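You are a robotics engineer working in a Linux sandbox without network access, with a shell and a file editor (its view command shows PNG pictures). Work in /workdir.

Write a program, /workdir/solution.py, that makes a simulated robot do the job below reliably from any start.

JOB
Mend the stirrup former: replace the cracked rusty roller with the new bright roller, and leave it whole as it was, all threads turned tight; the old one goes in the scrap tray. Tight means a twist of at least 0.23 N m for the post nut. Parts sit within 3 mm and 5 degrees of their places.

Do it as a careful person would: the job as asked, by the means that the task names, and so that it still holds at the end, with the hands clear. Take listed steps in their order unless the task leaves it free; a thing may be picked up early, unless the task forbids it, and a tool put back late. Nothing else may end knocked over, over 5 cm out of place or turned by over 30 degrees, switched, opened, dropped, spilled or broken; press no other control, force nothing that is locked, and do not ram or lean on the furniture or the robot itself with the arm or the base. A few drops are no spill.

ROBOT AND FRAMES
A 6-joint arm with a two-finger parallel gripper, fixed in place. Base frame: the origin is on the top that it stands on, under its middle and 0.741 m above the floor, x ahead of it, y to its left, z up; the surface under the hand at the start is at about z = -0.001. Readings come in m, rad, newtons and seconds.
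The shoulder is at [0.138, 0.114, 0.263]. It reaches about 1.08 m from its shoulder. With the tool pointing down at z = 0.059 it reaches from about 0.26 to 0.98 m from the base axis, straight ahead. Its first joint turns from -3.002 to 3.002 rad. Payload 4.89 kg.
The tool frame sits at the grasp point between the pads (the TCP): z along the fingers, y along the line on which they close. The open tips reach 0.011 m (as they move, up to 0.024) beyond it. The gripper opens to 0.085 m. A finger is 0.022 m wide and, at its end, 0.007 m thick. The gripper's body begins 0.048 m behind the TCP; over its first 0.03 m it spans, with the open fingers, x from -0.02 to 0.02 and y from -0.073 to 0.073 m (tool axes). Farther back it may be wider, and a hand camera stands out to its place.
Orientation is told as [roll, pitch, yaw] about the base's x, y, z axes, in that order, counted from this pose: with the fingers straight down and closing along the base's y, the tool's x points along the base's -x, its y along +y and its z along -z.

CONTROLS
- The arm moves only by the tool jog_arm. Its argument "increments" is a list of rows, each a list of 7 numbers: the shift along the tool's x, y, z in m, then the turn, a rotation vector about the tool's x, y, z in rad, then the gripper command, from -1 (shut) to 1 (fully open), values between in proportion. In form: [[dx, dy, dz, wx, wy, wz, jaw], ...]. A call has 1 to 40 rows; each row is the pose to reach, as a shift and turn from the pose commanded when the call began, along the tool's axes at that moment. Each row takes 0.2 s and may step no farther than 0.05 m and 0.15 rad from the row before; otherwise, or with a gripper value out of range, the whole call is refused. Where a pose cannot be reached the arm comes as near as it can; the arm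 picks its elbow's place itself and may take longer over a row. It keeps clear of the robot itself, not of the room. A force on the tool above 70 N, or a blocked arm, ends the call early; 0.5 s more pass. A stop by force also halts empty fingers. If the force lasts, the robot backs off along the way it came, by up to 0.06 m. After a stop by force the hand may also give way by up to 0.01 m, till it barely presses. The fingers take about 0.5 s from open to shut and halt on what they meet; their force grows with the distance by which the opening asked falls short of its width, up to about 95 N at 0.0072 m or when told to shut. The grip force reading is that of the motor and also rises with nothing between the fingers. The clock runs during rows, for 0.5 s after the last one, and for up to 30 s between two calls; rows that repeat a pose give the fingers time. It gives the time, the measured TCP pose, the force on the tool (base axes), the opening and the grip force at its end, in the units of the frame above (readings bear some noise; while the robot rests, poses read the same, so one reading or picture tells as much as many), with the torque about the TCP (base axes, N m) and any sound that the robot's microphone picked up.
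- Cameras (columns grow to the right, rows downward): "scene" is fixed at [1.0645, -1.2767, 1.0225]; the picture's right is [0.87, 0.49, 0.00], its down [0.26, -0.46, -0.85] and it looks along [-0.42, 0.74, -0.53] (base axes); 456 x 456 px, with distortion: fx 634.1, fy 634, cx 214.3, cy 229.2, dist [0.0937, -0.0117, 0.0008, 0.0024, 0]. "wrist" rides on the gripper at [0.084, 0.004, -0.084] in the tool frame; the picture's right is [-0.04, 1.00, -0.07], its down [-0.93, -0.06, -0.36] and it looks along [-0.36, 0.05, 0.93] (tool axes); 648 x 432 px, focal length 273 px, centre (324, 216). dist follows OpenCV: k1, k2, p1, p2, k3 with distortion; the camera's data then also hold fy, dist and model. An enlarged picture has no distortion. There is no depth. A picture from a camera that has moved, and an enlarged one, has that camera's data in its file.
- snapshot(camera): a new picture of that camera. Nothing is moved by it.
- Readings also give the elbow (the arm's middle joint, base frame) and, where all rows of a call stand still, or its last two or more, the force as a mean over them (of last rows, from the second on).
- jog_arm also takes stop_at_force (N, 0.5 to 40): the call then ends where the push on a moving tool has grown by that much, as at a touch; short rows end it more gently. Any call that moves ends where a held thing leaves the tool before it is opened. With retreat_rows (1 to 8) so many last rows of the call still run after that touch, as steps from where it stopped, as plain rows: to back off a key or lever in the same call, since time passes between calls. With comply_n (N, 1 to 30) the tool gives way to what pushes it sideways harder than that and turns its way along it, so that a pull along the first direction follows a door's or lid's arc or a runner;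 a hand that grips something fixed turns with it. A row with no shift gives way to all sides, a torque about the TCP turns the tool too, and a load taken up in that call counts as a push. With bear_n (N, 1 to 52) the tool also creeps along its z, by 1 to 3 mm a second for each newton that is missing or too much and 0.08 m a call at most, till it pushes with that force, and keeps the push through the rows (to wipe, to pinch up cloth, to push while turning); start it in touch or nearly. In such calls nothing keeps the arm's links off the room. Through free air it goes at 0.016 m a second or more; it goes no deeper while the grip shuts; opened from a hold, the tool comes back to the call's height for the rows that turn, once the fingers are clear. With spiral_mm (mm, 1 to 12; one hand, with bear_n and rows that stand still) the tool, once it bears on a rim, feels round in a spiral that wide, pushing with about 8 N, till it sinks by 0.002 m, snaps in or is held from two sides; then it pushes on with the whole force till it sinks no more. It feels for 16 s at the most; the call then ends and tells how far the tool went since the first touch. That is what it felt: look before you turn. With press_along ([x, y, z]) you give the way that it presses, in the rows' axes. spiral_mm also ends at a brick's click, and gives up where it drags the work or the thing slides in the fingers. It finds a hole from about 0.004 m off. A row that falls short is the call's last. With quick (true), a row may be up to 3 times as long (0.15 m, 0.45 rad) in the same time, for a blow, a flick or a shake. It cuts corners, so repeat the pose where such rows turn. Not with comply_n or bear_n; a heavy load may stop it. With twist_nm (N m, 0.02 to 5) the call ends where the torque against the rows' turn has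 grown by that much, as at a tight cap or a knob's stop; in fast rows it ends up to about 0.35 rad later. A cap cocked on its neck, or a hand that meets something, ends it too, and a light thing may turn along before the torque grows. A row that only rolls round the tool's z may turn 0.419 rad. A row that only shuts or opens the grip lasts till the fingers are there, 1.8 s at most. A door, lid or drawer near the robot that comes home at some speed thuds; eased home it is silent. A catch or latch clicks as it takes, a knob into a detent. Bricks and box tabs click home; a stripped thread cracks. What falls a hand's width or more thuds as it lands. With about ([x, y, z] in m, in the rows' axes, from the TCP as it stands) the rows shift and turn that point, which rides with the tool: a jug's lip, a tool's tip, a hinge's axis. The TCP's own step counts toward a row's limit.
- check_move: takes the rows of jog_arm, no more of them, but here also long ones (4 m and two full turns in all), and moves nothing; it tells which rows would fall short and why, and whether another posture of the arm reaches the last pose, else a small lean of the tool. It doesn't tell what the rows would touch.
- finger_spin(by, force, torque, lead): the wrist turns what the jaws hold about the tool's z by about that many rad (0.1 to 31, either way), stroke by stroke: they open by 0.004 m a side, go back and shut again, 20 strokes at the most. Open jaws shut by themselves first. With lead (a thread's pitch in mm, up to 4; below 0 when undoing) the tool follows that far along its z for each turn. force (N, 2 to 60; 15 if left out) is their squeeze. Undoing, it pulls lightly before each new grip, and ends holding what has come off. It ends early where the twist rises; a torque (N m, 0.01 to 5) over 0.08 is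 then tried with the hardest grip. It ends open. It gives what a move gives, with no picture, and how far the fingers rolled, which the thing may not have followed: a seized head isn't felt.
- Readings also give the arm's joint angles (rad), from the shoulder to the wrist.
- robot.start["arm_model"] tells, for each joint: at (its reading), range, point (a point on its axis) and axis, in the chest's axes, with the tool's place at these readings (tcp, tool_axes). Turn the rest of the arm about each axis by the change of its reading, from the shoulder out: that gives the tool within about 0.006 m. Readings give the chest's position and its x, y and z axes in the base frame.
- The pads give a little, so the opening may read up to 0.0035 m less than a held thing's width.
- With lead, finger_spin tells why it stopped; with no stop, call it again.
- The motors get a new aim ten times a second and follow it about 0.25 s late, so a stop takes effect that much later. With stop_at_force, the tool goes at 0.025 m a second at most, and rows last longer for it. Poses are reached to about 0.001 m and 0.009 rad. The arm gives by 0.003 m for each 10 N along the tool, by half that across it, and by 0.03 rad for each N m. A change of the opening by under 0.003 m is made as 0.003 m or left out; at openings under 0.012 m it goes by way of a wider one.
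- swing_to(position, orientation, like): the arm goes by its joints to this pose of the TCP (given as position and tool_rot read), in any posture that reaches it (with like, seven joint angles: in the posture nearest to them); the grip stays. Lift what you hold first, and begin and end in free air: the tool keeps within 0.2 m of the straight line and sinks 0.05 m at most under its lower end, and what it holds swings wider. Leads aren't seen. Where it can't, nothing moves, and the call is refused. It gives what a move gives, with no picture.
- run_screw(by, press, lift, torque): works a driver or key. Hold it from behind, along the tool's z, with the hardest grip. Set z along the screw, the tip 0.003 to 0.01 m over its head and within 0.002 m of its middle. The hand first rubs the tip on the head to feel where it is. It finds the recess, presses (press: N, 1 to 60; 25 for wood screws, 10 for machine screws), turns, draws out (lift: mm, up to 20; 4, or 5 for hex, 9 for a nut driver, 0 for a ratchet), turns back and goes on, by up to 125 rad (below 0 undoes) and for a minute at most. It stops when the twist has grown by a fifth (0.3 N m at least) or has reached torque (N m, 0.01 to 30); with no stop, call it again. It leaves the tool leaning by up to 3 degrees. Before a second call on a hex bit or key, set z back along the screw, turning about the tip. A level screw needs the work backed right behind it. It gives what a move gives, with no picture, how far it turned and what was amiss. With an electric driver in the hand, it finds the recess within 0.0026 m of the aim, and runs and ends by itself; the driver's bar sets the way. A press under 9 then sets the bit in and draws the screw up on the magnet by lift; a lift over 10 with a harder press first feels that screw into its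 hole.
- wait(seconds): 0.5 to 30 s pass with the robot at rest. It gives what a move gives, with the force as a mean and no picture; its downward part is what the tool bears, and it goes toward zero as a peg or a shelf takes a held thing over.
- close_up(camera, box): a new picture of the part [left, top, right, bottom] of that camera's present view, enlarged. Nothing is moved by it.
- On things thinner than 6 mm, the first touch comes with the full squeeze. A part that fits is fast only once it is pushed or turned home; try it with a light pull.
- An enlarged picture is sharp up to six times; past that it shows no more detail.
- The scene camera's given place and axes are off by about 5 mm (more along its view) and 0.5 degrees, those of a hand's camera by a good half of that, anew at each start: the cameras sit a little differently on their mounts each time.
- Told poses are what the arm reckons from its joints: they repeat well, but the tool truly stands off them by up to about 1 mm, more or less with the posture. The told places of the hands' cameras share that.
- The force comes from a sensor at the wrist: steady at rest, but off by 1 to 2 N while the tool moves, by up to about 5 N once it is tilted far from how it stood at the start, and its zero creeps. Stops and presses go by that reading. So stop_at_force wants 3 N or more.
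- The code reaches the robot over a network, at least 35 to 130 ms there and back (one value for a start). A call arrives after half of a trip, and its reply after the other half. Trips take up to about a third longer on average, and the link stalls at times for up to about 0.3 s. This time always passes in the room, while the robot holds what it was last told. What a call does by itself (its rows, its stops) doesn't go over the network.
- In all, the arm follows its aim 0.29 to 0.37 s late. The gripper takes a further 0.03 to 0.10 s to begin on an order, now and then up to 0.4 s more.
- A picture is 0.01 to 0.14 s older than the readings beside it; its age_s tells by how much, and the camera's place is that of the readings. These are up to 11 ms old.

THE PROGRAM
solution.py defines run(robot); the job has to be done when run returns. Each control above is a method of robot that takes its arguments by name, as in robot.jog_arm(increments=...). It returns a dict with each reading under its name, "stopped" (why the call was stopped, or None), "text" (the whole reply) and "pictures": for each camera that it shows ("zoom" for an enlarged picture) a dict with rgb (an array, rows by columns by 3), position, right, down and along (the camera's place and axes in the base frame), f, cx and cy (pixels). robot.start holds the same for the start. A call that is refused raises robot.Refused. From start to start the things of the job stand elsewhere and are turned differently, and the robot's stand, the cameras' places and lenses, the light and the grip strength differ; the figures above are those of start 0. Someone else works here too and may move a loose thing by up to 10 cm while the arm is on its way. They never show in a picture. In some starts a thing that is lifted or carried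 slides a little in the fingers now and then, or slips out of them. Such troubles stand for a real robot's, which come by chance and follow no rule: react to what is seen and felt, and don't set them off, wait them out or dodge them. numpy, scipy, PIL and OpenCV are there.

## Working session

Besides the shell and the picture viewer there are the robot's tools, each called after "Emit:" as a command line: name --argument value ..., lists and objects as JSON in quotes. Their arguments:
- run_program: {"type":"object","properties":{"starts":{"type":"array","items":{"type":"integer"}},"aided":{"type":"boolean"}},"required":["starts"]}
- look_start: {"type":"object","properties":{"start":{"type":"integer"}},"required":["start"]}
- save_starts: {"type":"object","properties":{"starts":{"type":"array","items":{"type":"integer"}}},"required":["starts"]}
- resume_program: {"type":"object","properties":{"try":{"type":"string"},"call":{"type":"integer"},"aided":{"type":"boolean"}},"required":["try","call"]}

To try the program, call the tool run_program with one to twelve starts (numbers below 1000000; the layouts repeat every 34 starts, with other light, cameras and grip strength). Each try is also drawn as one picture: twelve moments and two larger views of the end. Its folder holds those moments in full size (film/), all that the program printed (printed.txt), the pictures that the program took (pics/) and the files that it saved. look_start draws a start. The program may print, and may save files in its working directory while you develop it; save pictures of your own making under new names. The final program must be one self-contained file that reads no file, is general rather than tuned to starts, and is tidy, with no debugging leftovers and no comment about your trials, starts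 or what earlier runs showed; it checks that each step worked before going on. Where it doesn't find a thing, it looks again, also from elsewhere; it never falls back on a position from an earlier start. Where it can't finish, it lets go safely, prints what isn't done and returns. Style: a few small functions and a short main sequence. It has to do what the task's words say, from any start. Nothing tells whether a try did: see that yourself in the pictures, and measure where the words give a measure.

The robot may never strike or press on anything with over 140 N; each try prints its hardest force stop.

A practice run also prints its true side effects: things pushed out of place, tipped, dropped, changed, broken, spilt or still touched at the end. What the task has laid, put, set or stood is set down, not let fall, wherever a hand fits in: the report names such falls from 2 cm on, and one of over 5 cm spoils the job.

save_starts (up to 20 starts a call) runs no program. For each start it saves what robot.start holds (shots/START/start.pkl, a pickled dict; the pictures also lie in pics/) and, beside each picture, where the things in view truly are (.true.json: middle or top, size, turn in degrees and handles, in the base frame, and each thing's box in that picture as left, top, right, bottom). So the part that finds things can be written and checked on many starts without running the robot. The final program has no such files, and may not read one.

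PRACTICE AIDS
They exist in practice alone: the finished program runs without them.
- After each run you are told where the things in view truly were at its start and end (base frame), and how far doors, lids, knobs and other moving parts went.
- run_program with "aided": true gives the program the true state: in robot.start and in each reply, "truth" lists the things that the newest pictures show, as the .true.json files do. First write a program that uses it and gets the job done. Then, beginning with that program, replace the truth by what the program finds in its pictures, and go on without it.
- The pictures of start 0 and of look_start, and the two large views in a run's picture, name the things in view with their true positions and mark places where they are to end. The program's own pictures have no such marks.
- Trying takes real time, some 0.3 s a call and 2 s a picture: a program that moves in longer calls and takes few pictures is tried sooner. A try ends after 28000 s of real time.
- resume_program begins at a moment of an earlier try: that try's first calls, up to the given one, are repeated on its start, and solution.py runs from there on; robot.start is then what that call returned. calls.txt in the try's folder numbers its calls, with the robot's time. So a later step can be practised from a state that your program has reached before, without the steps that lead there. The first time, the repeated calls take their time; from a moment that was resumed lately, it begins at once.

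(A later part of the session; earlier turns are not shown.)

```bash
cd /workdir && wc dev/main.py && sed -n 1,420p dev/main.py
```

```text
  845  5177 43188 dev/main.py
"""Mend the stirrup former: nut and collar off, old roller into the tray, new roller on, collar on, nut tight."""
from contextlib import suppress
from itertools import product

import cv2
import numpy as np
from scipy.optimize import least_squares
from scipy.spatial.transform import Rotation

X, Y, Z = np.eye(3)
DOWN = np.diag([-1.0, 1.0, -1.0])
SHOULDER = np.array([0.06, 0, 0])        # the arm's first axis
NEAR = 0.29                              # nearer to that axis the hand has to lean to get down to the bench
WRIST_RANGE = 2.93
LOW, HIGH = 0.122, 0.33                  # heights of the TCP over the bench: to carry, and to pass over everything
ROLLER_SEAT, COLLAR_SEAT, NUT_SEAT = 0.037, 0.060, 0.070    # heights of the parts' middles on the post
NUT_START = 0.078                        # height of the nut's middle where its thread begins
TIGHT = 0.4                              # N m, well over the twist asked for
SEEN = 0.3                               # least edge score of a thing that is really there


class Setback(Exception):
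    """A step did not work out."""


# ---------------------------------------------------------------- shapes

def turn(angle, axis=Z):
    """Rotation matrix (or a stack of them) about an axis."""
    return Rotation.from_rotvec(np.multiply.outer(angle, axis)).as_matrix()


def wrap(angle, period=2 * np.pi):
    return (angle + period / 2) % period - period / 2


def heading(vector):
    return np.arctan2(vector[1], vector[0])


def flat_size(vectors):
    return np.hypot(vectors[..., 0], vectors[..., 1])


def tilt(axes):
    return np.arccos(min(1.0, abs(axes[2, 2])))


def levelled(axes):
    """The same turn about the upright without the tilt; what is upside down stays so."""
    return turn(heading(axes[:, 0])) @ turn(np.pi * (axes[2, 2] < 0), X)


def circle(radius, sides=36, at=(0, 0), phase=0.0):
    angle = phase + np.arange(sides) * 2 * np.pi / sides
    return np.c_[np.cos(angle), np.sin(angle)] * radius + at


def box(x0, x1, y0, y1):
    return np.array([[x0, y0], [x1, y0], [x1, y1], [x0, y1]])


def mirrored(half):
    return np.vstack([half, half[::-1] * [1, -1]])


def rim(outline, z, gap=1.0, facing=1, walled=False):
    """Edge samples along a closed outline: rows of point, tangent, two face normals and a smooth flag."""
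    rows = []
    for a, b in zip(outline, np.roll(outline, -1, 0)):
        length = np.linalg.norm(b - a)
        along = np.r_[(b - a) / length, 0]
        wall = np.cross(along, Z) if walled else facing * Z
        count = max(1, round(length / gap))
        rows += [np.r_[a + (b - a) * (k + 0.5) / count, z, along, facing * Z, wall, 0] for k in range(count)]
    return np.array(rows)


def rims(outline, z, gap=1.0, walled=False):
    """The same outline on the upper and the lower face."""
    return np.vstack([rim(outline, side * z, gap, side, walled) for side in (1, -1)])


def prism(outline, half, gap):
    """Edge samples of an upright prism; of a many-sided one's wall only the outline shows."""
    sides = np.roll(outline, -1, 0) - outline
    normals = np.c_[sides[:, 1], -sides[:, 0], np.zeros(len(sides))] / flat_size(sides)[:, None]
    count = round(2 * half / gap)
    upright = [np.r_[corner, half * ((2 * k + 1) / count - 1), Z, one, other, len(outline) > 8]
               for corner, one, other in zip(outline, np.roll(normals, 1, 0), normals) for k in range(count)]
    return np.vstack([rims(outline, half, gap, True), upright])


def sleeve(radius, half, bore, bevel):
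    """Edge samples of a chamfered round part with a bevelled bore."""
    return np.vstack([prism(circle(radius), half - 0.001, 0.004), rims(circle(radius - 0.001), half),
                      rims(circle(bore + bevel, 18), half), rims(circle(bore, 18), half - bevel)])


FORMER = np.vstack([rim(box(-0.0844, 0.1246, -0.0746, 0.0746), 0.012, 0.008),       # plate, about the post's foot
                    rim(box(0.0685, 0.1148, -0.0476, -0.0176), 0.012, 0.008),       # label
                    rim(box(0.0746, 0.115, 0.0315, 0.056), 0.044, 0.008),           # stop block
                    rim(box(-0.186, -0.058, -0.0135, 0.0135) @ turn(0.206)[:2, :2], 0.023, 0.008),   # lever
                    rim(circle(0.062), 0.0205),                                     # disc
                    rim(circle(0.013, 12, (-0.008, 0.045)), 0.046),                 # pin
                    rim(circle(0.018, 18), 0.065)])                                 # top of the stack
TRAY = np.vstack([prism(box(-0.069, 0.069, -0.054, 0.054), 0.017, 0.008),
                  rim(box(-0.066, 0.066, -0.051, 0.051), -0.013, 0.016)])
ROLLER = sleeve(0.023, 0.016, 0.0103, 0.0015)
COLLAR = sleeve(0.018, 0.006, 0.0053, 0.001)
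NUT = np.vstack([prism(circle(0.0098, 6, phase=np.pi / 6), 0.004, 0.0015), rims(circle(0.005, 18), 0.004)])
JAW_SEAT, JAW_AXES = np.array([0.0713, 0, 0]), turn(np.pi / 12)     # the open jaw, from where the spanner is held
PRONG = np.vstack([[[-0.0097, 0.0008], [-0.0055, 0.0086], [0.0126, 0.0087], [0.0118, 0.012]],
                   circle(0.0188, 20, (-0.0025, 0))[3:10]])
SHANK = np.array([[-0.1, 0.008], [-0.02, 0.0086], [0.03, 0.0096], [0.05, 0.012]])
JAW = rims(mirrored(PRONG) @ JAW_AXES[:2, :2].T + JAW_SEAT[:2], 0.0032, 0.003)
SPANNER = np.vstack([JAW, rims(mirrored(SHANK), 0, 0.012),
                     *[rims(circle(radius, 20, (-0.1131, 0)), 0.005) for radius in (0.0133, 0.0097)]])


def swivels(count, period=2 * np.pi, axes=np.eye(3)):
    return list(turn(np.arange(count) * period / count) @ axes)


LEANING = [axes for lean in (0.5, 1.0, np.pi / 2) for axes in swivels(16, axes=turn(lean, Y))]


# ---------------------------------------------------------------- seeing

def edge_field(rgb, sigma):
    """Edges as a two-channel field: the doubled gradient angle, scaled by the local contrast."""
    image = cv2.GaussianBlur(np.sqrt(rgb.astype(np.float32) + 4), (0, 0), sigma)
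    gx, gy = cv2.Sobel(image, -1, 1, 0), cv2.Sobel(image, -1, 0, 1)
    field = np.dstack([(gx * gx - gy * gy).sum(2), 2 * (gx * gy).sum(2)])
    size = np.sqrt(np.linalg.norm(field, axis=2)) + 1e-6
    peak = cv2.dilate(size, np.ones((5, 5), np.uint8))
    return field / (size * (peak + 2 * np.median(size) + 0.3))[..., None]


def edge_code(step):
    """What the edge field holds on an edge that runs along this step in the picture."""
    du, dv = np.moveaxis(step, -1, 0)
    return np.stack([dv * dv - du * du, -2 * du * dv], -1) / (du * du + dv * dv + 1e-12)[..., None]


def sample(image, uv):
    return cv2.remap(image, uv.astype(np.float32), None, cv2.INTER_LINEAR)


def exposure(edges, eye):
    """How squarely each edge sample faces the eye (given in the shape's own frame), from 0 to 1."""
    sight = eye / np.linalg.norm(eye, axis=-1, keepdims=True)
    one, other = sight @ edges[:, 6:9].T, sight @ edges[:, 9:12].T
    return np.where(edges[:, 12] > 0, one * other < 0, np.clip(1.5 * np.maximum(one, other), 0, 1))


class View:
    """A picture with its camera, corrected by a shift and a turn in the camera's own axes."""

    def __init__(self, picture, mount=np.zeros(6)):
        self.picture, self.rgb, self.fields = picture, picture["rgb"], {}
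        axes = np.array([picture[key] for key in ("right", "down", "along")])
        self.eye = picture["position"] + mount[:3] @ axes
        self.axes = Rotation.from_rotvec(mount[3:]).as_matrix() @ axes

    def local(self, points):
        return (points - self.eye) @ self.axes.T

    def project(self, points):
        pic, local = self.picture, self.local(points)
        xy = np.clip(local[..., :2] / np.maximum(local[..., 2:], 1e-3), -2, 2)
        if "dist" in pic:
            r2 = np.minimum((xy * xy).sum(-1, keepdims=True), 1.0)
            xy = xy * (1 + r2 * (pic["dist"][0] + r2 * pic["dist"][1]))
        return xy * [pic["f"], pic.get("fy", pic["f"])] + [pic["cx"] - 0.5, pic["cy"] - 0.5]

    def pixel_size(self, point):
        return max(self.local(point)[2], 0.02) / self.picture["f"]

    def from_above(self, middle, half, cell):
        """The level plane through middle as a map: its image, where it is in view, and its points."""
        steps = np.arange(-round(half / cell), round(half / cell) + 1) * cell
        points = middle + steps[None, :, None] * X + steps[:, None, None] * Y
        uv, last = self.project(points), np.array(self.rgb.shape[1::-1]) - 1
        smooth = cv2.GaussianBlur(self.rgb, (0, 0), max(0.3, 0.4 * cell / self.pixel_size(middle)))
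        return sample(smooth, np.clip(uv, 0, last)), ((uv > 0) & (uv < last)).all(-1), points

    def field(self, blur):
        if blur not in self.fields:
            self.fields[blur] = cv2.GaussianBlur(self.field(0), (0, 0), blur) if blur else edge_field(self.rgb, 1.2)
        return self.fields[blur]

    def match(self, edges, places, axes, blur=0):
        """How well a shape's edges lie on the picture's, for each of many poses."""
        shown = exposure(edges, np.einsum("nji,nj->ni", axes, self.eye - places))
        edges, shown = edges[shown.any(0)], shown[:, shown.any(0)]
        points = places[:, None] + edges[:, :3] @ axes.transpose(0, 2, 1)
        uv = self.project(points)
        code = edge_code(self.project(points + 1e-4 * edges[:, 3:6] @ axes.transpose(0, 2, 1)) - uv)
        return ((sample(self.field(blur), uv) * code).sum(-1) * shown).sum(1) / np.maximum(shown.sum(1), 1)

    def warmth(self, points):
        """How much redder than blue the picture is at these points."""
        red, _, blue = np.median(sample(self.rgb, self.project(points)[None])[0], 0) + 1
        return (red - blue) / (red + blue)


def propose(view, edges, stances, middle, half, cell):
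    """Slide a shape, in each of its stances, over a level square about middle: the three likeliest poses."""
    rise = np.median(edges[exposure(edges, view.eye - middle) > 0, 2]) * Z
    plane = middle + rise
    image, inside, points = view.from_above(plane, half + np.abs(edges[:, :3]).max(), cell)
    field = cv2.GaussianBlur(edge_field(image, 0.7), (0, 0), 0.7) * inside[..., None]

    def cast(spots):
        sight = spots - view.eye
        return (view.eye + sight * (plane[2] - view.eye[2]) / sight[:, 2:] - plane)[:, :2] / cell

    maps = []
    for axes in stances:
        weights = exposure(edges, (view.eye - middle) @ axes)
        shown, weights = edges[weights > 0], weights[weights > 0, None] / weights.sum()
        spots = middle + shown[:, :3] @ axes.T
        cells = np.round(cast(spots)).astype(int)
        reach = np.abs(cells).max()
        kernel = np.zeros((2 * reach + 1, 2 * reach + 1, 2), np.float32)
        code = edge_code(cast(spots + 1e-4 * shown[:, 3:6] @ axes.T) - cast(spots))
        np.add.at(kernel, (cells[:, 1] + reach, cells[:, 0] + reach), code * weights)
        maps.append(sum(cv2.filter2D(field[..., k], -1, kernel[..., k], borderType=cv2.BORDER_CONSTANT) for k in (0, 1)))
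    scores, stance = np.max(maps, 0), np.argmax(maps, 0)
    scores[np.abs(points - plane).max(-1) > half] = -1
    poses = []
    for _ in range(3):
        best = np.unravel_index(scores.argmax(), scores.shape)
        poses.append((points[best] - rise, stances[stance[best]]))
        scores[flat_size(points - points[best]) < 6 * cell] = -1
    return poses


def fit(views, edges, place, axes, slack, level=False):
    """Improve a pose that is about slack (m) off, from coarse to fine. Gives place, axes and score."""
    random = np.random.default_rng(0)
    sight = (place - views[0].eye) / np.linalg.norm(place - views[0].eye)
    scale = slack * np.diag([1, 1, 1, *np.array([not level, not level, 1]) * 1.5 / np.abs(edges[:, :3]).max()])
    scale[:3, :3] += 2 * slack * np.outer(sight, sight)
    mean, spread = np.zeros(6), np.eye(6)

    def poses(amounts):
        steps = amounts @ scale
        return place + steps[:, :3], Rotation.from_rotvec(steps[:, 3:]).as_matrix() @ axes

    for width in slack * np.array([0.6, 0.25, 0.1, 0]):
        blurs = [round(width / view.pixel_size(place), 1) for view in views]
        for _ in range(4):
            amounts = mean + random.standard_normal((150, 6)) @ np.linalg.cholesky(spread).T
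            scores = sum(view.match(edges, *poses(amounts), blur * (blur > 0.6)) for view, blur in zip(views, blurs))
            best = amounts[np.argsort(-scores)[:20]]
            spread = 0.35 * spread + 0.65 * (best - mean).T @ (best - mean) / len(best)
            mean = best.mean(0)
    places, turned = poses(mean[None])
    return places[0], turned[0], min(view.match(edges, places, turned)[0] for view in views)


class Thing:
    """Something on the bench: its shape, the ways it may lie, its colour and, once seen, its pose."""

    def __init__(self, name, edges, upright, upset=(), warmth=(-1, 1), width=0.0):
        self.name, self.edges, self.warmth, self.width = name, edges, warmth, width
        self.stances = [(stances, stances is upright) for stances in (upright, upset) if len(stances)]
        self.radius, self.half = flat_size(edges).max(), edges[:, 2].max()
        self.bite = min(0.003, self.half / 2)       # the fingertips reach this far below its middle
        self.place, self.axes = None, np.eye(3)

    def points(self, place, axes):
        return place + self.edges[:, :3] @ axes.T

    def glimpse(self, view, middles, half):
        """The poses about these middles in which a picture seems to show the thing, the likeliest first."""
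        cell, found = np.clip(self.radius / 12, 0.0008, 0.003), []
        for (stances, level), middle in product(self.stances, middles):
            for guess in propose(view, self.edges, stances, middle, half, cell):
                place, axes, score = fit([view], self.edges, *guess, cell, level)
                face = np.c_[circle(0.74 * self.radius), np.full(36, np.copysign(self.half, axes[2, 2]))]
                if score > SEEN and self.warmth[0] < view.warmth(place + face @ axes.T) < self.warmth[1]:
                    found.append((score + 0.06 * level, place, axes))
        poses = []
        for _, place, axes in sorted(found, key=lambda item: -item[0]):
            if all(flat_size(place - other) > 0.03 for other, _ in poses):
                poses.append((place, axes))
        return poses


def redness(view):
    """A map of the reachable bench by how red it looks, and its points."""
    image, inside, points = view.from_above(np.zeros(3), 0.8, 0.005)
    red, green, blue = np.moveaxis(image + 8.0, -1, 0)
    scores = cv2.GaussianBlur(np.log(np.maximum(red / np.maximum(green, blue), 1)) ** 2 * inside, (0, 0), 14)
    return np.where((np.abs(flat_size(points) - 0.53) < 0.25) & (points[..., 0] > 0), scores, -1), points


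def solve_mount(views, places):
    """The correction of the hand camera under which all views see one thing in the same place."""
    def errors(guess):
        rows = [guess[:3] / 0.003, guess[3:6] / 0.005]
        for view, place in zip(views, places):
            seen, meant = view.local(place), View(view.picture, guess[:6]).local(guess[6:])
            rows.append((seen - meant * [seen[2] / meant[2], seen[2] / meant[2], 1]) / [0.0001, 0.0001, 0.002])
        return np.concatenate(rows)

    solved = least_squares(errors, np.r_[np.zeros(6), places[-1]], x_scale=0.001).x
    return solved[:6], solved[6:]


# ---------------------------------------------------------------- moving

def tool_axes(yaw, pitch):
    return turn(yaw) @ turn(pitch, Y) @ DOWN


def tip_reach(opening):
    """How far the fingertips stand beyond the TCP at this opening."""
    return np.sqrt(0.0575 ** 2 - (opening / 2 - 0.0055) ** 2) - 0.033


def easy_yaw(place):
    """The yaw at which the last joint is in the middle of its range."""
    return heading(place - SHOULDER) - np.arcsin(0.136 / max(flat_size(place - SHOULDER), 0.2))


def clearance(points, tips, axes, opening):
    """The least gap between the points and a hand whose fingertips stand about tips."""
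    x, y, back = ((tips - points) @ axes).T
    gaps = np.maximum(np.abs(x) - np.interp(back, [0.03, 0.055, 0.08, 0.085], [0.011, 0.02, 0.03, 0.11]),
                      np.abs(y) - opening / 2 - np.interp(back, [0, 0.02, 0.055], [0.007, 0.013, 0.045]))
    return gaps[back > 0].min(initial=1.0)


class Hand:
    """The gripper with its camera. A pose is a place, a yaw and a pitch in the base frame."""

    def __init__(self, robot):
        self.robot, self.opening, self.mount = robot, 0.085, np.zeros(6)
        self.load, self.hold = None, None           # the thing held, and its pose in the tool's frame
        self.note(robot.start)
        self.first = View(robot.start["pictures"]["wrist"]), self.at, self.axes

    def note(self, reply, aim=None):
        """Take in a reply, keeping to the pose aimed at if it was reached. Tells why the call stopped."""
        joints, angles, reason = reply["joint angles"], reply["tool_rot"], reply["stopped"] or ""
        self.at, self.width = np.array(reply["position"]), reply["width"]
        self.axes = Rotation.from_euler("xyz", angles).as_matrix() @ DOWN
        yaw = joints[0] - joints[-1]
        self.pose = np.r_[self.at, yaw + wrap(angles[2] - yaw), angles[1]]
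        if aim is not None and not reason and np.linalg.norm(aim[:3] - self.at) < 0.002:
            self.pose = 0.8 * aim + 0.2 * self.pose
        if self.load and ("left the tool" in reason or self.width < self.load.width - 0.005):
            lost, self.load = self.load, None
            lost.place = np.r_[self.at[:2], lost.place[2]]
            raise Setback(f"the {lost.name} slipped out of the fingers")
        return reason

    def follow(self, poses, **options):
        """Go through the poses, a row each. Tells why it stopped early, if it did."""
        jaw = float(np.clip(self.opening / 0.0425 - 1, -1, 1))
        for first in range(0, len(poses), 40):
            part, axes = poses[first:first + 40], tool_axes(*self.pose[3:])
            if np.linalg.norm(part[0][:3] - self.pose[:3]) > 0.049 or np.linalg.norm(part[0][3:] - self.pose[3:]) > 0.149:
                return "the way is out of reach"
            rows = [np.r_[(pose[:3] - self.pose[:3]) @ axes,
                          Rotation.from_matrix(axes.T @ tool_axes(*pose[3:])).as_rotvec(), jaw].tolist() for pose in part]
            reason = self.note(self.robot.jog_arm(increments=rows, **options), part[-1])
            if reason:
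                return reason
        return ""

    def line(self, place, yaw, pitch, step):
        """Poses on the straight way to this one; a yaw or pitch of None is kept as it is."""
        easy = easy_yaw(place)
        yaw = self.pose[3] if yaw is None else easy + np.clip(wrap(yaw - easy), -WRIST_RANGE, WRIST_RANGE)
        way = np.r_[place, yaw, self.pose[4] if pitch is None else pitch] - self.pose
        count = int(max(np.linalg.norm(way[:3]) / step, np.linalg.norm(way[3:]) / 0.13)) + 1
        return [self.pose + way * (k + 1) / count for k in range(count)]

    def move(self, place, yaw=None, pitch=None, step=0.04):
        reason = self.follow(self.line(place, yaw, pitch, step))
        if reason:
            raise Setback(f"the arm was stopped: {reason}")

    def feel(self, place, step=0.001, force=5):
        """Creep toward a place; true if something was touched on the way."""
        return bool(self.follow(self.line(place, None, None, step), stop_at_force=force))

    def orbit(self, middle, angle, **options):
        """Turn slowly about an upright axis through middle. Tells why it stopped early, if it did."""
        return self.follow([np.r_[middle + turn(part) @ (self.pose[:3] - middle), self.pose[3] + part, self.pose[4]]
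                            for part in np.linspace(0, angle, 21)[1:]], **options)

    def grip(self, opening):
        self.opening = opening
        self.follow([self.pose])

    def held(self):
        """The place and axes of the thing in the hand."""
        return self.pose[:3] + self.axes @ self.hold[0], self.axes @ self.hold[1]

    def let_go(self):
        if self.load:
            self.load.place, self.load.axes = self.held()
        self.load = None
        self.grip(self.width + 0.014)

    def look(self, points, margin):
        """A picture from the hand, enlarged to these points and a margin around them."""
        view, at, axes = self.first
        points = at + (np.atleast_2d(points) - self.at) @ self.axes @ axes.T
        uv, size = view.project(points), np.array(view.rgb.shape[1::-1])
        span = np.ptp(uv, axis=0) + 2 * margin / view.pixel_size(points[0])
        reach = size * np.clip((span / size).max() / 2, 1 / 12, 1 / 2)
        middle = np.clip((uv.min(0) + uv.max(0)) / 2, reach, size - reach)
        reply = self.robot.close_up(camera="wrist", box=np.r_[middle - reach, middle + reach].astype(int).tolist())
```

```bash
cd /workdir && sed -n 420,1100p dev/main.py
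```

```text
        reply = self.robot.close_up(camera="wrist", box=np.r_[middle - reach, middle + reach].astype(int).tolist())
        return View(reply["pictures"]["zoom"], self.mount)


# ---------------------------------------------------------------- the job

class Job:
    """The things on the bench and the steps that handle them."""

    def __init__(self, robot):
        self.robot, self.hand = robot, Hand(robot)
        steel, upright = (-1, 0.19), [np.eye(3)]
        self.former = Thing("former", FORMER, swivels(72))
        self.tray = Thing("scrap tray", TRAY, swivels(36, np.pi), (), steel)
        self.spanner = Thing("spanner", SPANNER, swivels(72), swivels(72, axes=turn(np.pi, X)), width=0.019)
        self.old = Thing("rusty roller", ROLLER, upright, LEANING, (0.17, 1), 0.046)
        self.new = Thing("bright roller", ROLLER, upright, LEANING, steel, 0.046)
        self.collar = Thing("collar", COLLAR, upright, LEANING, (0.25, 1), 0.036)
        self.nut = Thing("nut", NUT, swivels(6, np.pi / 3), LEANING, (-1, 0.3), 0.017)
        self.post, self.front = np.zeros(3), 0.0    # the post's foot; the yaw that puts the camera at the front
        self.spots, self.spanner_rest = [], None    # places to put parts down; the pose the spanner was found in
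        self.bumps = np.zeros((0, 3))               # where the hand met something that was not seen

    def bench(self, x, y):
        """A point on the bench, given along and across the former from the post's foot."""
        return self.post + turn(self.front - np.pi / 2) @ [x, y, 0]

    def behind(self, points):
        """How far points lie beyond the post, on the side where the leaflet stands."""
        return (points - self.post) @ turn(self.front)[:, 0]

    def over(self, place, height):
        return np.r_[place[:2], self.post[2] + height]

    def travel(self, place, height=LOW, yaw=None, pitch=0.0):
        """Go straight up, across and straight down to a height over a place."""
        hand, goal = self.hand, self.over(place, height)
        level = max(hand.pose[2], goal[2], self.post[2] + LOW)
        if level > hand.pose[2] + 0.003:
            hand.move(np.r_[hand.pose[:2], level], step=0.012 if hand.load else 0.03)
        hand.move(np.r_[goal[:2], level], yaw, pitch, 0.03 if hand.load else 0.04)
        if level > goal[2] + 0.001:
            hand.move(goal)

    def hover(self, place, height):
        """Go to look at a place, from as nearly above it as the arm reaches."""
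        out = place - SHOULDER
        self.travel(SHOULDER + out * np.clip(flat_size(out), 0.265, 0.84) / flat_size(out), height, self.front)

    def obstacles(self, but):
        things = self.former, self.tray, self.spanner, self.old, self.new, self.collar, self.nut
        return np.vstack([self.bumps, *[thing.points(thing.place, thing.axes) for thing in things
                                        if thing is not but and thing.place is not None]])

    def persist(self, step, tries=6):
        """Do a step, each time beginning with an empty hand, until it works out."""
        for left in reversed(range(tries)):
            try:
                self.empty_hand()
                return step()
            except Setback as setback:
                print(f"Setback: {setback}.")
                if not left:
                    raise

    # ------------------------------------------------------------ finding

    def find_former(self):
        """Look down on the reddest places of the scene, one after another, until the former is among them."""
        self.travel(self.hand.pose, HIGH)
        scores, points = redness(View(self.robot.snapshot(camera="scene")["pictures"]["scene"]))
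        while scores.max() >= 0:
            spot = points[np.unravel_index(scores.argmax(), scores.shape)]
            scores[flat_size(points - spot) < 0.2] = -1
            self.front = easy_yaw(spot)
            self.hover(spot, HIGH)
            view = self.hand.look(spot, 0.4)
            place, axes, score = max((fit([view], FORMER, *guess, 0.004, True)
                                      for guess in propose(view, FORMER, swivels(72), spot, 0.2, 0.003)),
                                     key=lambda pose: pose[2])
            if score > 0.4:
                self.former.place, self.former.axes = place, axes
                self.post, self.front = place, heading(axes[:, 0]) + np.pi / 2
                return
        raise Setback("the former was not found")

    def calibrate(self):
        """Correct the camera by views of the collar from all round; then take the post's axis from the nut."""
        hand, outside = self.hand, COLLAR[flat_size(COLLAR) > 0.01]
        views, places, place, hand.mount = [], [], self.over(self.post, COLLAR_SEAT), np.zeros(6)
        for height, swing in (0.22, 0), (0.135, -2), (0.135, 0), (0.135, 2):
            self.travel(self.post, height, easy_yaw(self.post) + swing)
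            views.append(hand.look(place, 0.04))
            guess = propose(views[-1], outside, [np.eye(3)], place, 0.02, 0.001)[0]
            place, _, score = fit(views[-1:], outside, *guess, 0.0015, True)
            if score < SEEN:
                raise Setback("the collar was not seen on the post")
            places.append(place)
        hand.mount, self.collar.place = solve_mount(views, places)
        views = [View(view.picture, hand.mount) for view in views[1:]]
        guess = propose(views[0], NUT, swivels(6, np.pi / 3), self.collar.place + 0.01 * Z, 0.004, 0.0005)[0]
        self.nut.place, self.nut.axes, score = fit(views, NUT, *guess, 0.0006, True)
        if score < SEEN:
            raise Setback("the nut was not seen on the post")
        self.post = np.r_[self.nut.place[:2], self.collar.place[2] - COLLAR_SEAT]
        self.gauge_height(views[0].axes @ Z)

    def gauge_height(self, camera_up):
        """Touch the collar on both sides of the nut, and shift all that was seen to the height felt."""
        hand = self.hand
        hand.opening = 0.026
        reach = COLLAR_SEAT + self.collar.half + tip_reach(hand.opening)
        self.travel(self.post, reach + 0.02, self.choose_grasp(self.nut, self.nut.place, self.nut.axes, 0)[0])
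        if not hand.feel(self.over(self.post, reach - 0.018)):
            raise Setback("the collar was not felt")
        error = hand.at[2] + 0.0003 - reach - self.post[2]
        hand.mount[:3] += error * camera_up
        for place in self.post, self.nut.place, self.collar.place:
            place[2] += error
        self.former.place, self.old.place = self.post, self.over(self.post, ROLLER_SEAT)

    def examine(self, thing, place, axes, height=LOW):
        """Measure a thing from two sides, near where it is thought to be. Gives its pose, or None."""
        aside = self.bench(0.05 + 0.35 * height, 0) - self.post
        self.hover(place + np.copysign(1, aside @ place) * aside, min(HIGH, height + 0.07))
        views = [self.hand.look(thing.points(place, axes), 0.03)]
        for place, axes in thing.glimpse(views[0], [place], 0.025)[:1]:
            self.hover(place, min(HIGH, height + 0.5 * thing.radius * (thing.radius > 0.05)))
            views.append(self.hand.look(thing.points(place, axes), 0.015))
            place, axes, score = fit(views, thing.edges, place, axes, 0.0015)
            ceiling = 0.085 if flat_size(place - self.post) < 0.125 else 0.03
            if score > SEEN and -0.008 < place[2] - thing.half - self.post[2] < ceiling:
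                return place, axes if tilt(axes) > 0.12 else levelled(axes)
        return None

    def search(self, thing, expected):
        """Look over the bench piece by piece, outward from where the thing is expected. Gives its pose."""
        spots = [self.over(expected, 0) + 0.17 * np.array([x, y, 0]) for x in range(-2, 3) for y in range(-2, 3)]
        for spot in sorted(spots, key=lambda spot: flat_size(spot - expected)):
            if spot[0] < 0.05 or flat_size(spot - SHOULDER) < 0.15 or flat_size(spot - self.bench(0.1, -0.05)) > 0.42:
                continue
            self.hover(spot, HIGH)
            view = self.hand.look(spot, 0.1 + 0.6 * thing.radius)
            levels = [0.007] if thing.radius > 0.05 else [0, 0.025, 0.055]
            for pose in thing.glimpse(view, [spot + (level + thing.half) * Z for level in levels], 0.1)[:2]:
                pose = self.examine(thing, *pose, HIGH - 0.02)
                pose = pose and self.examine(thing, *pose)
                if pose:
                    return pose
        raise Setback(f"the {thing.name} was not found")

    def locate(self, thing):
        """Measure a thing where it was last; search for it if it is not there or has not been seen yet."""
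        if thing.place is None:
            pose = self.search(thing, self.bench(0.25, 0.06 if thing is self.spanner else -0.08))
        else:
            pose = self.examine(thing, thing.place, thing.axes) or self.search(thing, thing.place)
        thing.place, thing.axes = pose

    def survey(self):
        """Find the loose things, and rate the bench in front of the former as a place to put parts."""
        self.locate(self.tray)
        self.locate(self.new)
        middle = self.bench(0.05, -0.15)
        self.hover(middle, HIGH)
        image, inside, points = self.hand.look(middle, 0.4).from_above(middle, 0.25, 0.004)
        grey = cv2.GaussianBlur(np.log(image + 20.0), (0, 0), 1)
        marks = np.hypot(cv2.Sobel(grey, -1, 1, 0), cv2.Sobel(grey, -1, 0, 1)).max(2) + ~inside
        clutter = cv2.dilate(marks, cv2.getStructuringElement(cv2.MORPH_ELLIPSE, (21, 21)))
        usable = (self.behind(points) < 0) & (np.abs(flat_size(points - SHOULDER) - 0.56) < 0.25)
        cost = flat_size(points - self.post) + 0.3 * np.maximum(clutter - 0.3, 0)
        self.spots = points[usable][np.argsort(cost[usable])]

    def free_spot(self, part):
        """Where the part's middle would be on the best empty piece of bench."""
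        points = self.obstacles(part)
        for spot in self.spots:
            if flat_size(points - spot).min() > 0.05 and flat_size(spot - self.bench(0.02, 0)) > 0.1:
                return spot + part.half * Z
        raise Setback("there is no free place on the bench")

    # ------------------------------------------------------------ handling

    def choose_grasp(self, thing, place, axes, pitch):
        """The yaw and the place of the TCP that suit a thing in this pose and keep the hand clear."""
        if thing is self.spanner:
            best, period = heading(-axes[:, 0]), 2 * np.pi
        elif tilt(axes) > 0.12:
            best, period = heading(axes[:, 2]), np.pi
        elif thing is self.nut:
            best, period = heading(axes[:, 1]), np.pi / 3
        else:
            best, period = self.front, np.pi / 18
        points = self.obstacles(thing)
        points = points[flat_size(points - place) > thing.width / 2 + 0.001]

        def merit(yaw, tips):
            gap = clearance(points, tips, tool_axes(yaw, pitch), thing.width + 0.014)
            return (min(gap, 0.008) - 0.3 * flat_size(tips - place) - 0.1 * abs(wrap(yaw - best, period))
                    - 0.002 * abs(wrap(yaw - self.front)) + 0.04 * pitch * np.cos(yaw - heading(place - SHOULDER)))

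        options = [(yaw, place - thing.bite * Z + turn(yaw) @ [shift, 0, 0]) for yaw in best + np.arange(36) * np.pi / 18
                   for shift in (0, -0.005, 0.005) if abs(wrap(yaw - easy_yaw(place))) < WRIST_RANGE]
        yaw, tips = max(options, key=lambda option: merit(*option))
        return yaw, tips - tip_reach(thing.width) * tool_axes(yaw, pitch)[:, 2]

    def straddle(self, thing, pitch=0.0):
        """Bring the open fingers down on both sides of a thing."""
        hand = self.hand
        yaw, place = self.choose_grasp(thing, thing.place, thing.axes, pitch)
        hand.opening = thing.width + 0.014
        self.travel(place, LOW, yaw, pitch)
        if not hand.feel(place + (thing.half + 0.012) * Z, 0.005):
            hand.feel(place, 0.002)
        if np.linalg.norm(hand.at - place) > 0.0025:
            sides = np.outer([-1, 1], hand.axes[:, 1]) * (hand.opening / 2 + 0.004)
            self.bumps = np.vstack([self.bumps, hand.at + sides - (tip_reach(hand.opening) - 0.002) * Z])
            raise Setback(f"the fingers did not get down beside the {thing.name}")

    def clasp(self, thing):
        self.hand.grip(0)
        if not -0.003 < self.hand.width - thing.width < 0.004:
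            raise Setback(f"the {thing.name} was not gripped")

    def take(self, thing):
        """Grip a thing that has just been measured, leaning the hand where the arm needs that."""
        hand = self.hand
        if thing is self.nut and flat_size(thing.place - self.post) < 0.003:
            self.unscrew()
        else:
            places = [thing.place] if thing in (self.nut, self.spanner) else [thing.place, self.post]
            lack = max(NEAR - flat_size(place - SHOULDER) for place in places)
            self.straddle(thing, 0.09 + 3 * lack if lack > 0 else 0)
        self.clasp(thing)
        hand.load, hand.hold = thing, ((thing.place - hand.at) @ hand.axes * [1, 0, 1], hand.axes.T @ thing.axes)

    def check_hold(self):
        """Look at the part in the hand: it has to be square, and may have slid a little along the fingers."""
        hand, part = self.hand, self.hand.load
        meant, axes = hand.held()
        view = hand.look(part.points(meant, axes), 0.012)
        place, axes, score = fit([view], part.edges, meant, axes, 0.001)
        sight = place - view.eye
        slide = (view.eye + sight * ((meant - view.eye) @ hand.axes[:, 0]) / (sight @ hand.axes[:, 0]) - meant) @ hand.axes
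        hand.hold = hand.hold[0] + slide * Z, hand.hold[1]
        if score < SEEN or abs(slide[2]) > 0.004 or tilt(axes) > 0.04 + 0.001 / part.radius:
            raise Setback(f"the {part.name} is not square in the fingers")

    def put(self, place, axes=np.eye(3)):
        """Carry the thing in the hand to a place, as upright as it gets, and lower it until it rests there."""
        hand, thing, threading = self.hand, self.hand.load, flat_size(place - self.post) < 0.001
        x, _, z = hand.hold[1][:, 2]
        pitch = np.clip(wrap(np.arctan2(x, -z) - 0.45, np.pi) + 0.45, -0.45, 0.85)
        if threading and abs(pitch) > (0.03 if thing is self.nut else 0.4):
            raise Setback(f"the {thing.name} has to be gripped anew")
        self.travel(place, LOW, self.choose_grasp(thing, place, axes, pitch)[0], pitch)
        if threading:
            self.check_hold()
        middle, axes = hand.held()
        goal = hand.pose[:3] + place - middle + (np.abs(thing.points(0, axes)[:, 2]).max() - thing.half) * Z
        hand.move(self.over(goal, LOW))
        if not hand.feel(goal + 0.006 * Z, 0.002 if threading else 0.004):
            hand.feel(goal - 0.006 * Z)
        if threading and hand.at[2] > goal[2] + 0.002:
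            hand.follow([hand.pose] * 3, bear_n=10, spiral_mm=4)
        if hand.at[2] > goal[2] + (0.003 if threading else 0.008):
            self.bumps = self.bumps if threading else np.vstack([self.bumps, hand.held()[0]])
            raise Setback(f"the {thing.name} did not get down to its place")

    def empty_hand(self):
        """Put down what is still held, the spanner on its rest, and open the fingers."""
        hand = self.hand
        if hand.load:
            self.put(*(self.spanner_rest if hand.load is self.spanner else [self.free_spot(hand.load)]))
        if hand.opening == 0:
            hand.let_go()

    def bring(self, thing, place, within, axes=np.eye(3)):
        """Move a thing to a place, unless it is there already, and see that it is."""
        def in_place():
            self.locate(thing)
            return (flat_size(thing.place - place) < within and abs(thing.place[2] - place[2]) < 0.002 + within / 4
                    and (thing is not self.spanner or thing.axes[:, 0] @ axes[:, 0] > 0.97))

        if not in_place():
            self.take(thing)
            self.put(place, axes)
            self.hand.let_go()
            if not in_place():
                raise Setback(f"the {thing.name} is not in its place")

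    # ------------------------------------------------------------ the nut

    def twist_nut(self, angle, limit):
        """Turn the nut a little with the hardest grip; true if it followed all the way."""
        hand = self.hand
        self.straddle(self.nut)
        self.clasp(self.nut)
        across_flats = hand.width
        return not hand.orbit(hand.pose[:3], angle, twist_nm=limit) and hand.width < across_flats + 0.001

    def spin(self, by, lead):
        """Run the nut along its thread between the fingers. Tells why that stopped, if it did."""
        reply = self.robot.finger_spin(by=by, force=25, torque=TIGHT, lead=lead)
        self.hand.opening = 0
        return self.hand.note(reply)

    def unscrew(self):
        """Spin the nut off its thread; it is then still between the fingers."""
        hand = self.hand
        if not self.twist_nut(0.5, 2.0):
            raise Setback("the nut is too tight for the fingers")
        while "come off" not in (reason := self.spin(-31, -1.5)):
            if reason or hand.at[2] - tip_reach(self.nut.width) > self.post[2] + NUT_START + 0.003:
                raise Setback("the nut did not come off")
        self.nut.place = hand.at - (tip_reach(self.nut.width) - self.nut.bite) * Z
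        self.nut.axes = turn(hand.pose[3] + np.pi / 2)

    def use_spanner(self):
        """Slide the open jaw onto the nut, turn it by a twelfth of a turn and draw it off again."""
        hand, swing, back = self.hand, 0.55, 0.036
        self.locate(self.spanner)
        self.spanner_rest = self.spanner_rest or (self.spanner.place, self.spanner.axes)
        self.take(self.spanner)
        crank = wrap(heading(hand.held()[1] @ JAW_AXES[:, 0]) - hand.pose[3])

        def awkwardness(way):
            grips = [self.post + turn(way - crank + angle) @ X * 0.09 for angle in (0, swing)]
            return max(max(self.behind(grip), NEAR - flat_size(grip - SHOULDER),
                           abs(wrap(heading(grip - self.post) - easy_yaw(grip))) - 2.6) for grip in grips)

        way = min(heading(self.nut.axes[:, 1]) + np.arange(6) * np.pi / 3, key=awkwardness)
        forward = turn(way) @ X
        self.travel(self.post - back * forward + turn(way - crank) @ JAW_SEAT, LOW, way - crank)
        for rise in 0.012, 0:
            place, axes = hand.held()
            place, axes, score = fit([hand.look(place + axes @ JAW_SEAT, 0.03)], JAW, place, axes, 0.002)
            if score < SEEN or tilt(axes) > 0.15:
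                raise Setback("the spanner is not square in the fingers")
            twist = wrap(way - heading(axes @ JAW_AXES[:, 0]))
            seated = self.over(self.post, NUT_SEAT + 0.0057) - turn(twist) @ (place + axes @ JAW_SEAT - hand.at)
            hand.move(seated - back * forward + rise * Z, hand.pose[3] + twist, step=0.01)
        hand.feel(seated + 0.003 * forward, force=15)
        engaged, yaw = (seated - hand.at) @ forward < 0.004, hand.pose[3]
        if engaged:
            hand.orbit(self.post, swing, stop_at_force=35)
        hand.move(hand.pose[:3] - back * turn(hand.pose[3] - yaw) @ forward, step=0.005)
        if not engaged:
            raise Setback("the spanner did not go onto the nut")

    # ------------------------------------------------------------ the steps

    def loosen_nut(self):
        """Start the nut with the fingers or, if it is too tight for them, with the spanner."""
        for _ in range(2):
            self.locate(self.nut)
            loose = self.twist_nut(0.5, 2.0)
            self.hand.let_go()
            if loose:
                return
            self.locate(self.nut)
            self.use_spanner()
            self.empty_hand()
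        raise Setback("the nut is still tight")

    def stow_spanner(self):
        if self.spanner_rest:
            self.bring(self.spanner, self.spanner_rest[0], 0.015, self.spanner_rest[1])

    def park(self, part):
        self.bring(part, self.free_spot(part), 0.02)

    def scrap(self):
        self.locate(self.tray)
        self.bring(self.old, self.over(self.tray.place, 0.004 + self.old.half), 0.03)
        self.locate(self.tray)
        if flat_size(self.old.place - self.tray.place) > 0.04:
            raise Setback("the tray has been moved")

    def fit_on(self, part, seat):
        self.bring(part, self.over(self.post, seat), 0.002)

    def screw_on(self):
        """Start the nut on its thread, run it down, and see that it is home and holds the twist."""
        nut, home = self.nut, self.over(self.post, NUT_SEAT)
        self.locate(nut)
        self.take(nut)
        self.put(self.over(self.post, NUT_START))
        self.hand.load = None
        self.spin(4 * np.pi, 1.5)
        for _ in range(4):
            self.hand.let_go()
            self.locate(nut)
            if flat_size(nut.place - home) > 0.002 or tilt(nut.axes) > 0.12:
                break
            seated, nut.place = nut.place[2] < home[2] + 0.002, home
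            if not self.twist_nut(-0.5, TIGHT):
                if seated:
                    return
                break
            any(self.spin(31, 0.05) for _ in range(4))
        raise Setback("the nut did not go home")


def run(robot):
    job = Job(robot)
    steps = [("find the former", job.find_former),
             ("measure the post", job.calibrate),
             ("find the tray and the new roller", job.survey),
             ("loosen the nut", job.loosen_nut),
             ("put the spanner back if it was needed", job.stow_spanner),
             ("take off the nut", lambda: job.park(job.nut)),
             ("take off the collar", lambda: job.park(job.collar)),
             ("put the old roller in the tray", job.scrap),
             ("fit the new roller", lambda: job.fit_on(job.new, ROLLER_SEAT)),
             ("fit the collar", lambda: job.fit_on(job.collar, COLLAR_SEAT)),
             ("screw the nut on tight", job.screw_on)]
    try:
        while steps:
            job.persist(steps[0][1])
            steps.pop(0)
        print("The former is mended.")
    except (Setback, robot.Refused) as reason:
        print(f"Gave up ({reason}). Not done: {'; '.join(name for name, _ in steps)}.")
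    with suppress(Setback, robot.Refused):
        job.persist(lambda: job.travel(job.hand.pose, HIGH))
```

```bash
cd /workdir && cat dev/wrap.py && cat dev/build.py
```

```text
# ---- development logging ----
import pickle as _pk, time as _time, builtins as _b
_LOG = open('log.txt', 'w'); _DATA = []; TRUTH = {}
np.set_printoptions(precision=2, suppress=True, linewidth=200)
def log(*a): _b.print(*a, file=_LOG, flush=True)
def print(*a): log('PRINT', *a); _b.print(*a)
_NAMES = {'nut':'post nut','collar':'brass collar','rusty roller':'cracked rusty roller','bright roller':'bright roller','scrap tray':'scrap tray','spanner':'combination spanner'}
def _err(thing, place, axes):
    t = TRUTH.get(_NAMES.get(thing.name))
    if not t: return 'at %s tilt %.1f' % (place*1e3, np.degrees(tilt(axes)))
    c = np.array(t['centre']) + (0.02*turn(np.radians(t['yaw']))[:,0] if thing.name=='spanner' else 0)
    return 'err %s tilt %.1f (true %s)' % ((place-c)*1e3, np.degrees(tilt(axes)), t['tilt'])
_fit = fit; _S = []; _F = []
def fit(*a):
    r = _fit(*a); _S.append(r[2]); _F.append(r); return r
_glimpse = Thing.glimpse
def _g(self, view, middles, half):
    _S.clear(); t=_time.process_time(); r = _glimpse(self, view, middles, half)
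    if _DATA: _DATA[-1].update(thing=self.name, middles=middles, half=half, mount=_JOB[0].hand.mount.copy(), post=_JOB[0].post.copy())
    n = 3*len(middles)
    w = None if not r else view.warmth(r[0][0] + np.c_[circle(0.74*self.radius), np.full(36, np.copysign(self.half, r[0][1][2,2]))] @ r[0][1].T)
    log('  GLIMPSE', self.name, 'half', half, np.sort(_S[:n])[::-1][:3], np.sort(_S[n:])[::-1][:3], len(r), 'none' if not r else _err(self, *r[0])+' warm %.2f'%w, '%.1fs'%(_time.process_time()-t)); return r
Thing.glimpse = _g
_JOB = []
def _trace(name):
    f = getattr(Job, name)
    def g(self, *a, **k):
        _JOB[:] = [self]; _S.clear(); _F.clear()
        if name not in ('examine',): log('>', name, *[getattr(x, 'name', x) for x in a[:1]])
        try: r = f(self, *a, **k)
        finally:
            if name == 'check_hold' and _F: log('  HELD', self.hand.load.name, self.hand.hold[0]*1e3, 'fit', (_F[-1][0]-self.hand.at) @ self.hand.axes*1e3, 'score %.2f' % _S[-1], _err(self.hand.load, self.hand.held()[0], _F[-1][1]))
            if name == 'use_spanner': log('  JAW', [(round(s, 2), round(np.degrees(tilt(x)), 1)) for p, x, s in _F[-2:]])
        if name == 'examine': log('  EXAMINE', a[0].name, 'high' if len(a) > 3 else 'low', bool(r), 'score %.2f' % _S[-1], _err(a[0], *_F[-1][:2]))
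        if name == 'find_former': log('  FORMER', np.array(_S), self.post*1e3)
        if name == 'gauge_height': log('  CAL', self.hand.mount*1e3, _err(self.nut, self.nut.place, self.nut.axes), 'post', self.post*1e3)
        if name == 'twist_nut': log('  TWIST', a, r, self.hand.width)
        return r
    setattr(Job, name, g)
for _n in 'find_former calibrate gauge_height examine search survey straddle check_hold put unscrew twist_nut use_spanner loosen_nut stow_spanner park scrap fit_on screw_on'.split():
    if hasattr(Job, _n): _trace(_n)
class _Spy:
    def __init__(s, robot):
        s._r, s.start, s.Refused, s.n, s.last = robot, robot.start, robot.Refused, 0, robot.start
        for t in robot.start.get('truth', []): TRUTH[t['name']] = t
    def __getattr__(s, name):
        def call(**kw):
            r = getattr(s._r, name)(**kw); s.n += 1
            k = {a: (b if a != 'increments' else '%d rows %s' % (len(b), np.round(b[-1], 4).tolist())) for a, b in kw.items()}
            for t in r.get('truth', []): TRUTH[t['name']] = t
            if 'position' in r: s.last = r
            if name in ('snapshot', 'close_up'):
                for cam, p in r['pictures'].items():
                    p = dict(p); p['png'] = cv2.imencode('.png', p.pop('rgb'))[1]
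                    _DATA.append(dict(tag=str(s.n), cam=cam, pic=p, truth=dict(TRUTH), pos=s.last['position'], rot=s.last['tool_rot'], width=s.last['width']))
                log(s.n, name, k, r.get('position'))
            else:
                log(s.n, name, *k.values(), '-> t', r.get('time_s'), 'p', r.get('position'), 'r', r.get('tool_rot'), 'F', r.get('ft_force'), 'T', r.get('torque'), 'w', r.get('width'), 'g', r.get('finger_force'), (r.get('stopped') or '')[:200])
                known = ('time_s','position','tool_rot','ft_force','torque','width','finger_force','joint angles','elbow','chest','joints allow','truth','mean force','stopped','stops so far')
                for l in r['text'].split('\n'):
                    if not l.startswith(known): log('     |', l[:300])
            return r
        return call
_run = run
def run(robot):
    try: _run(_Spy(robot))
    finally: _pk.dump(_DATA, open('data.pkl', 'wb'))
import sys,re
src=''
for f in sys.argv[1:]:
    t=open('dev/'+f+'.py').read()
    src+=re.sub(r'^from (vision|models|hand) import \*\n','\n',t,flags=re.M)
open('solution.py','w').write(src)
```

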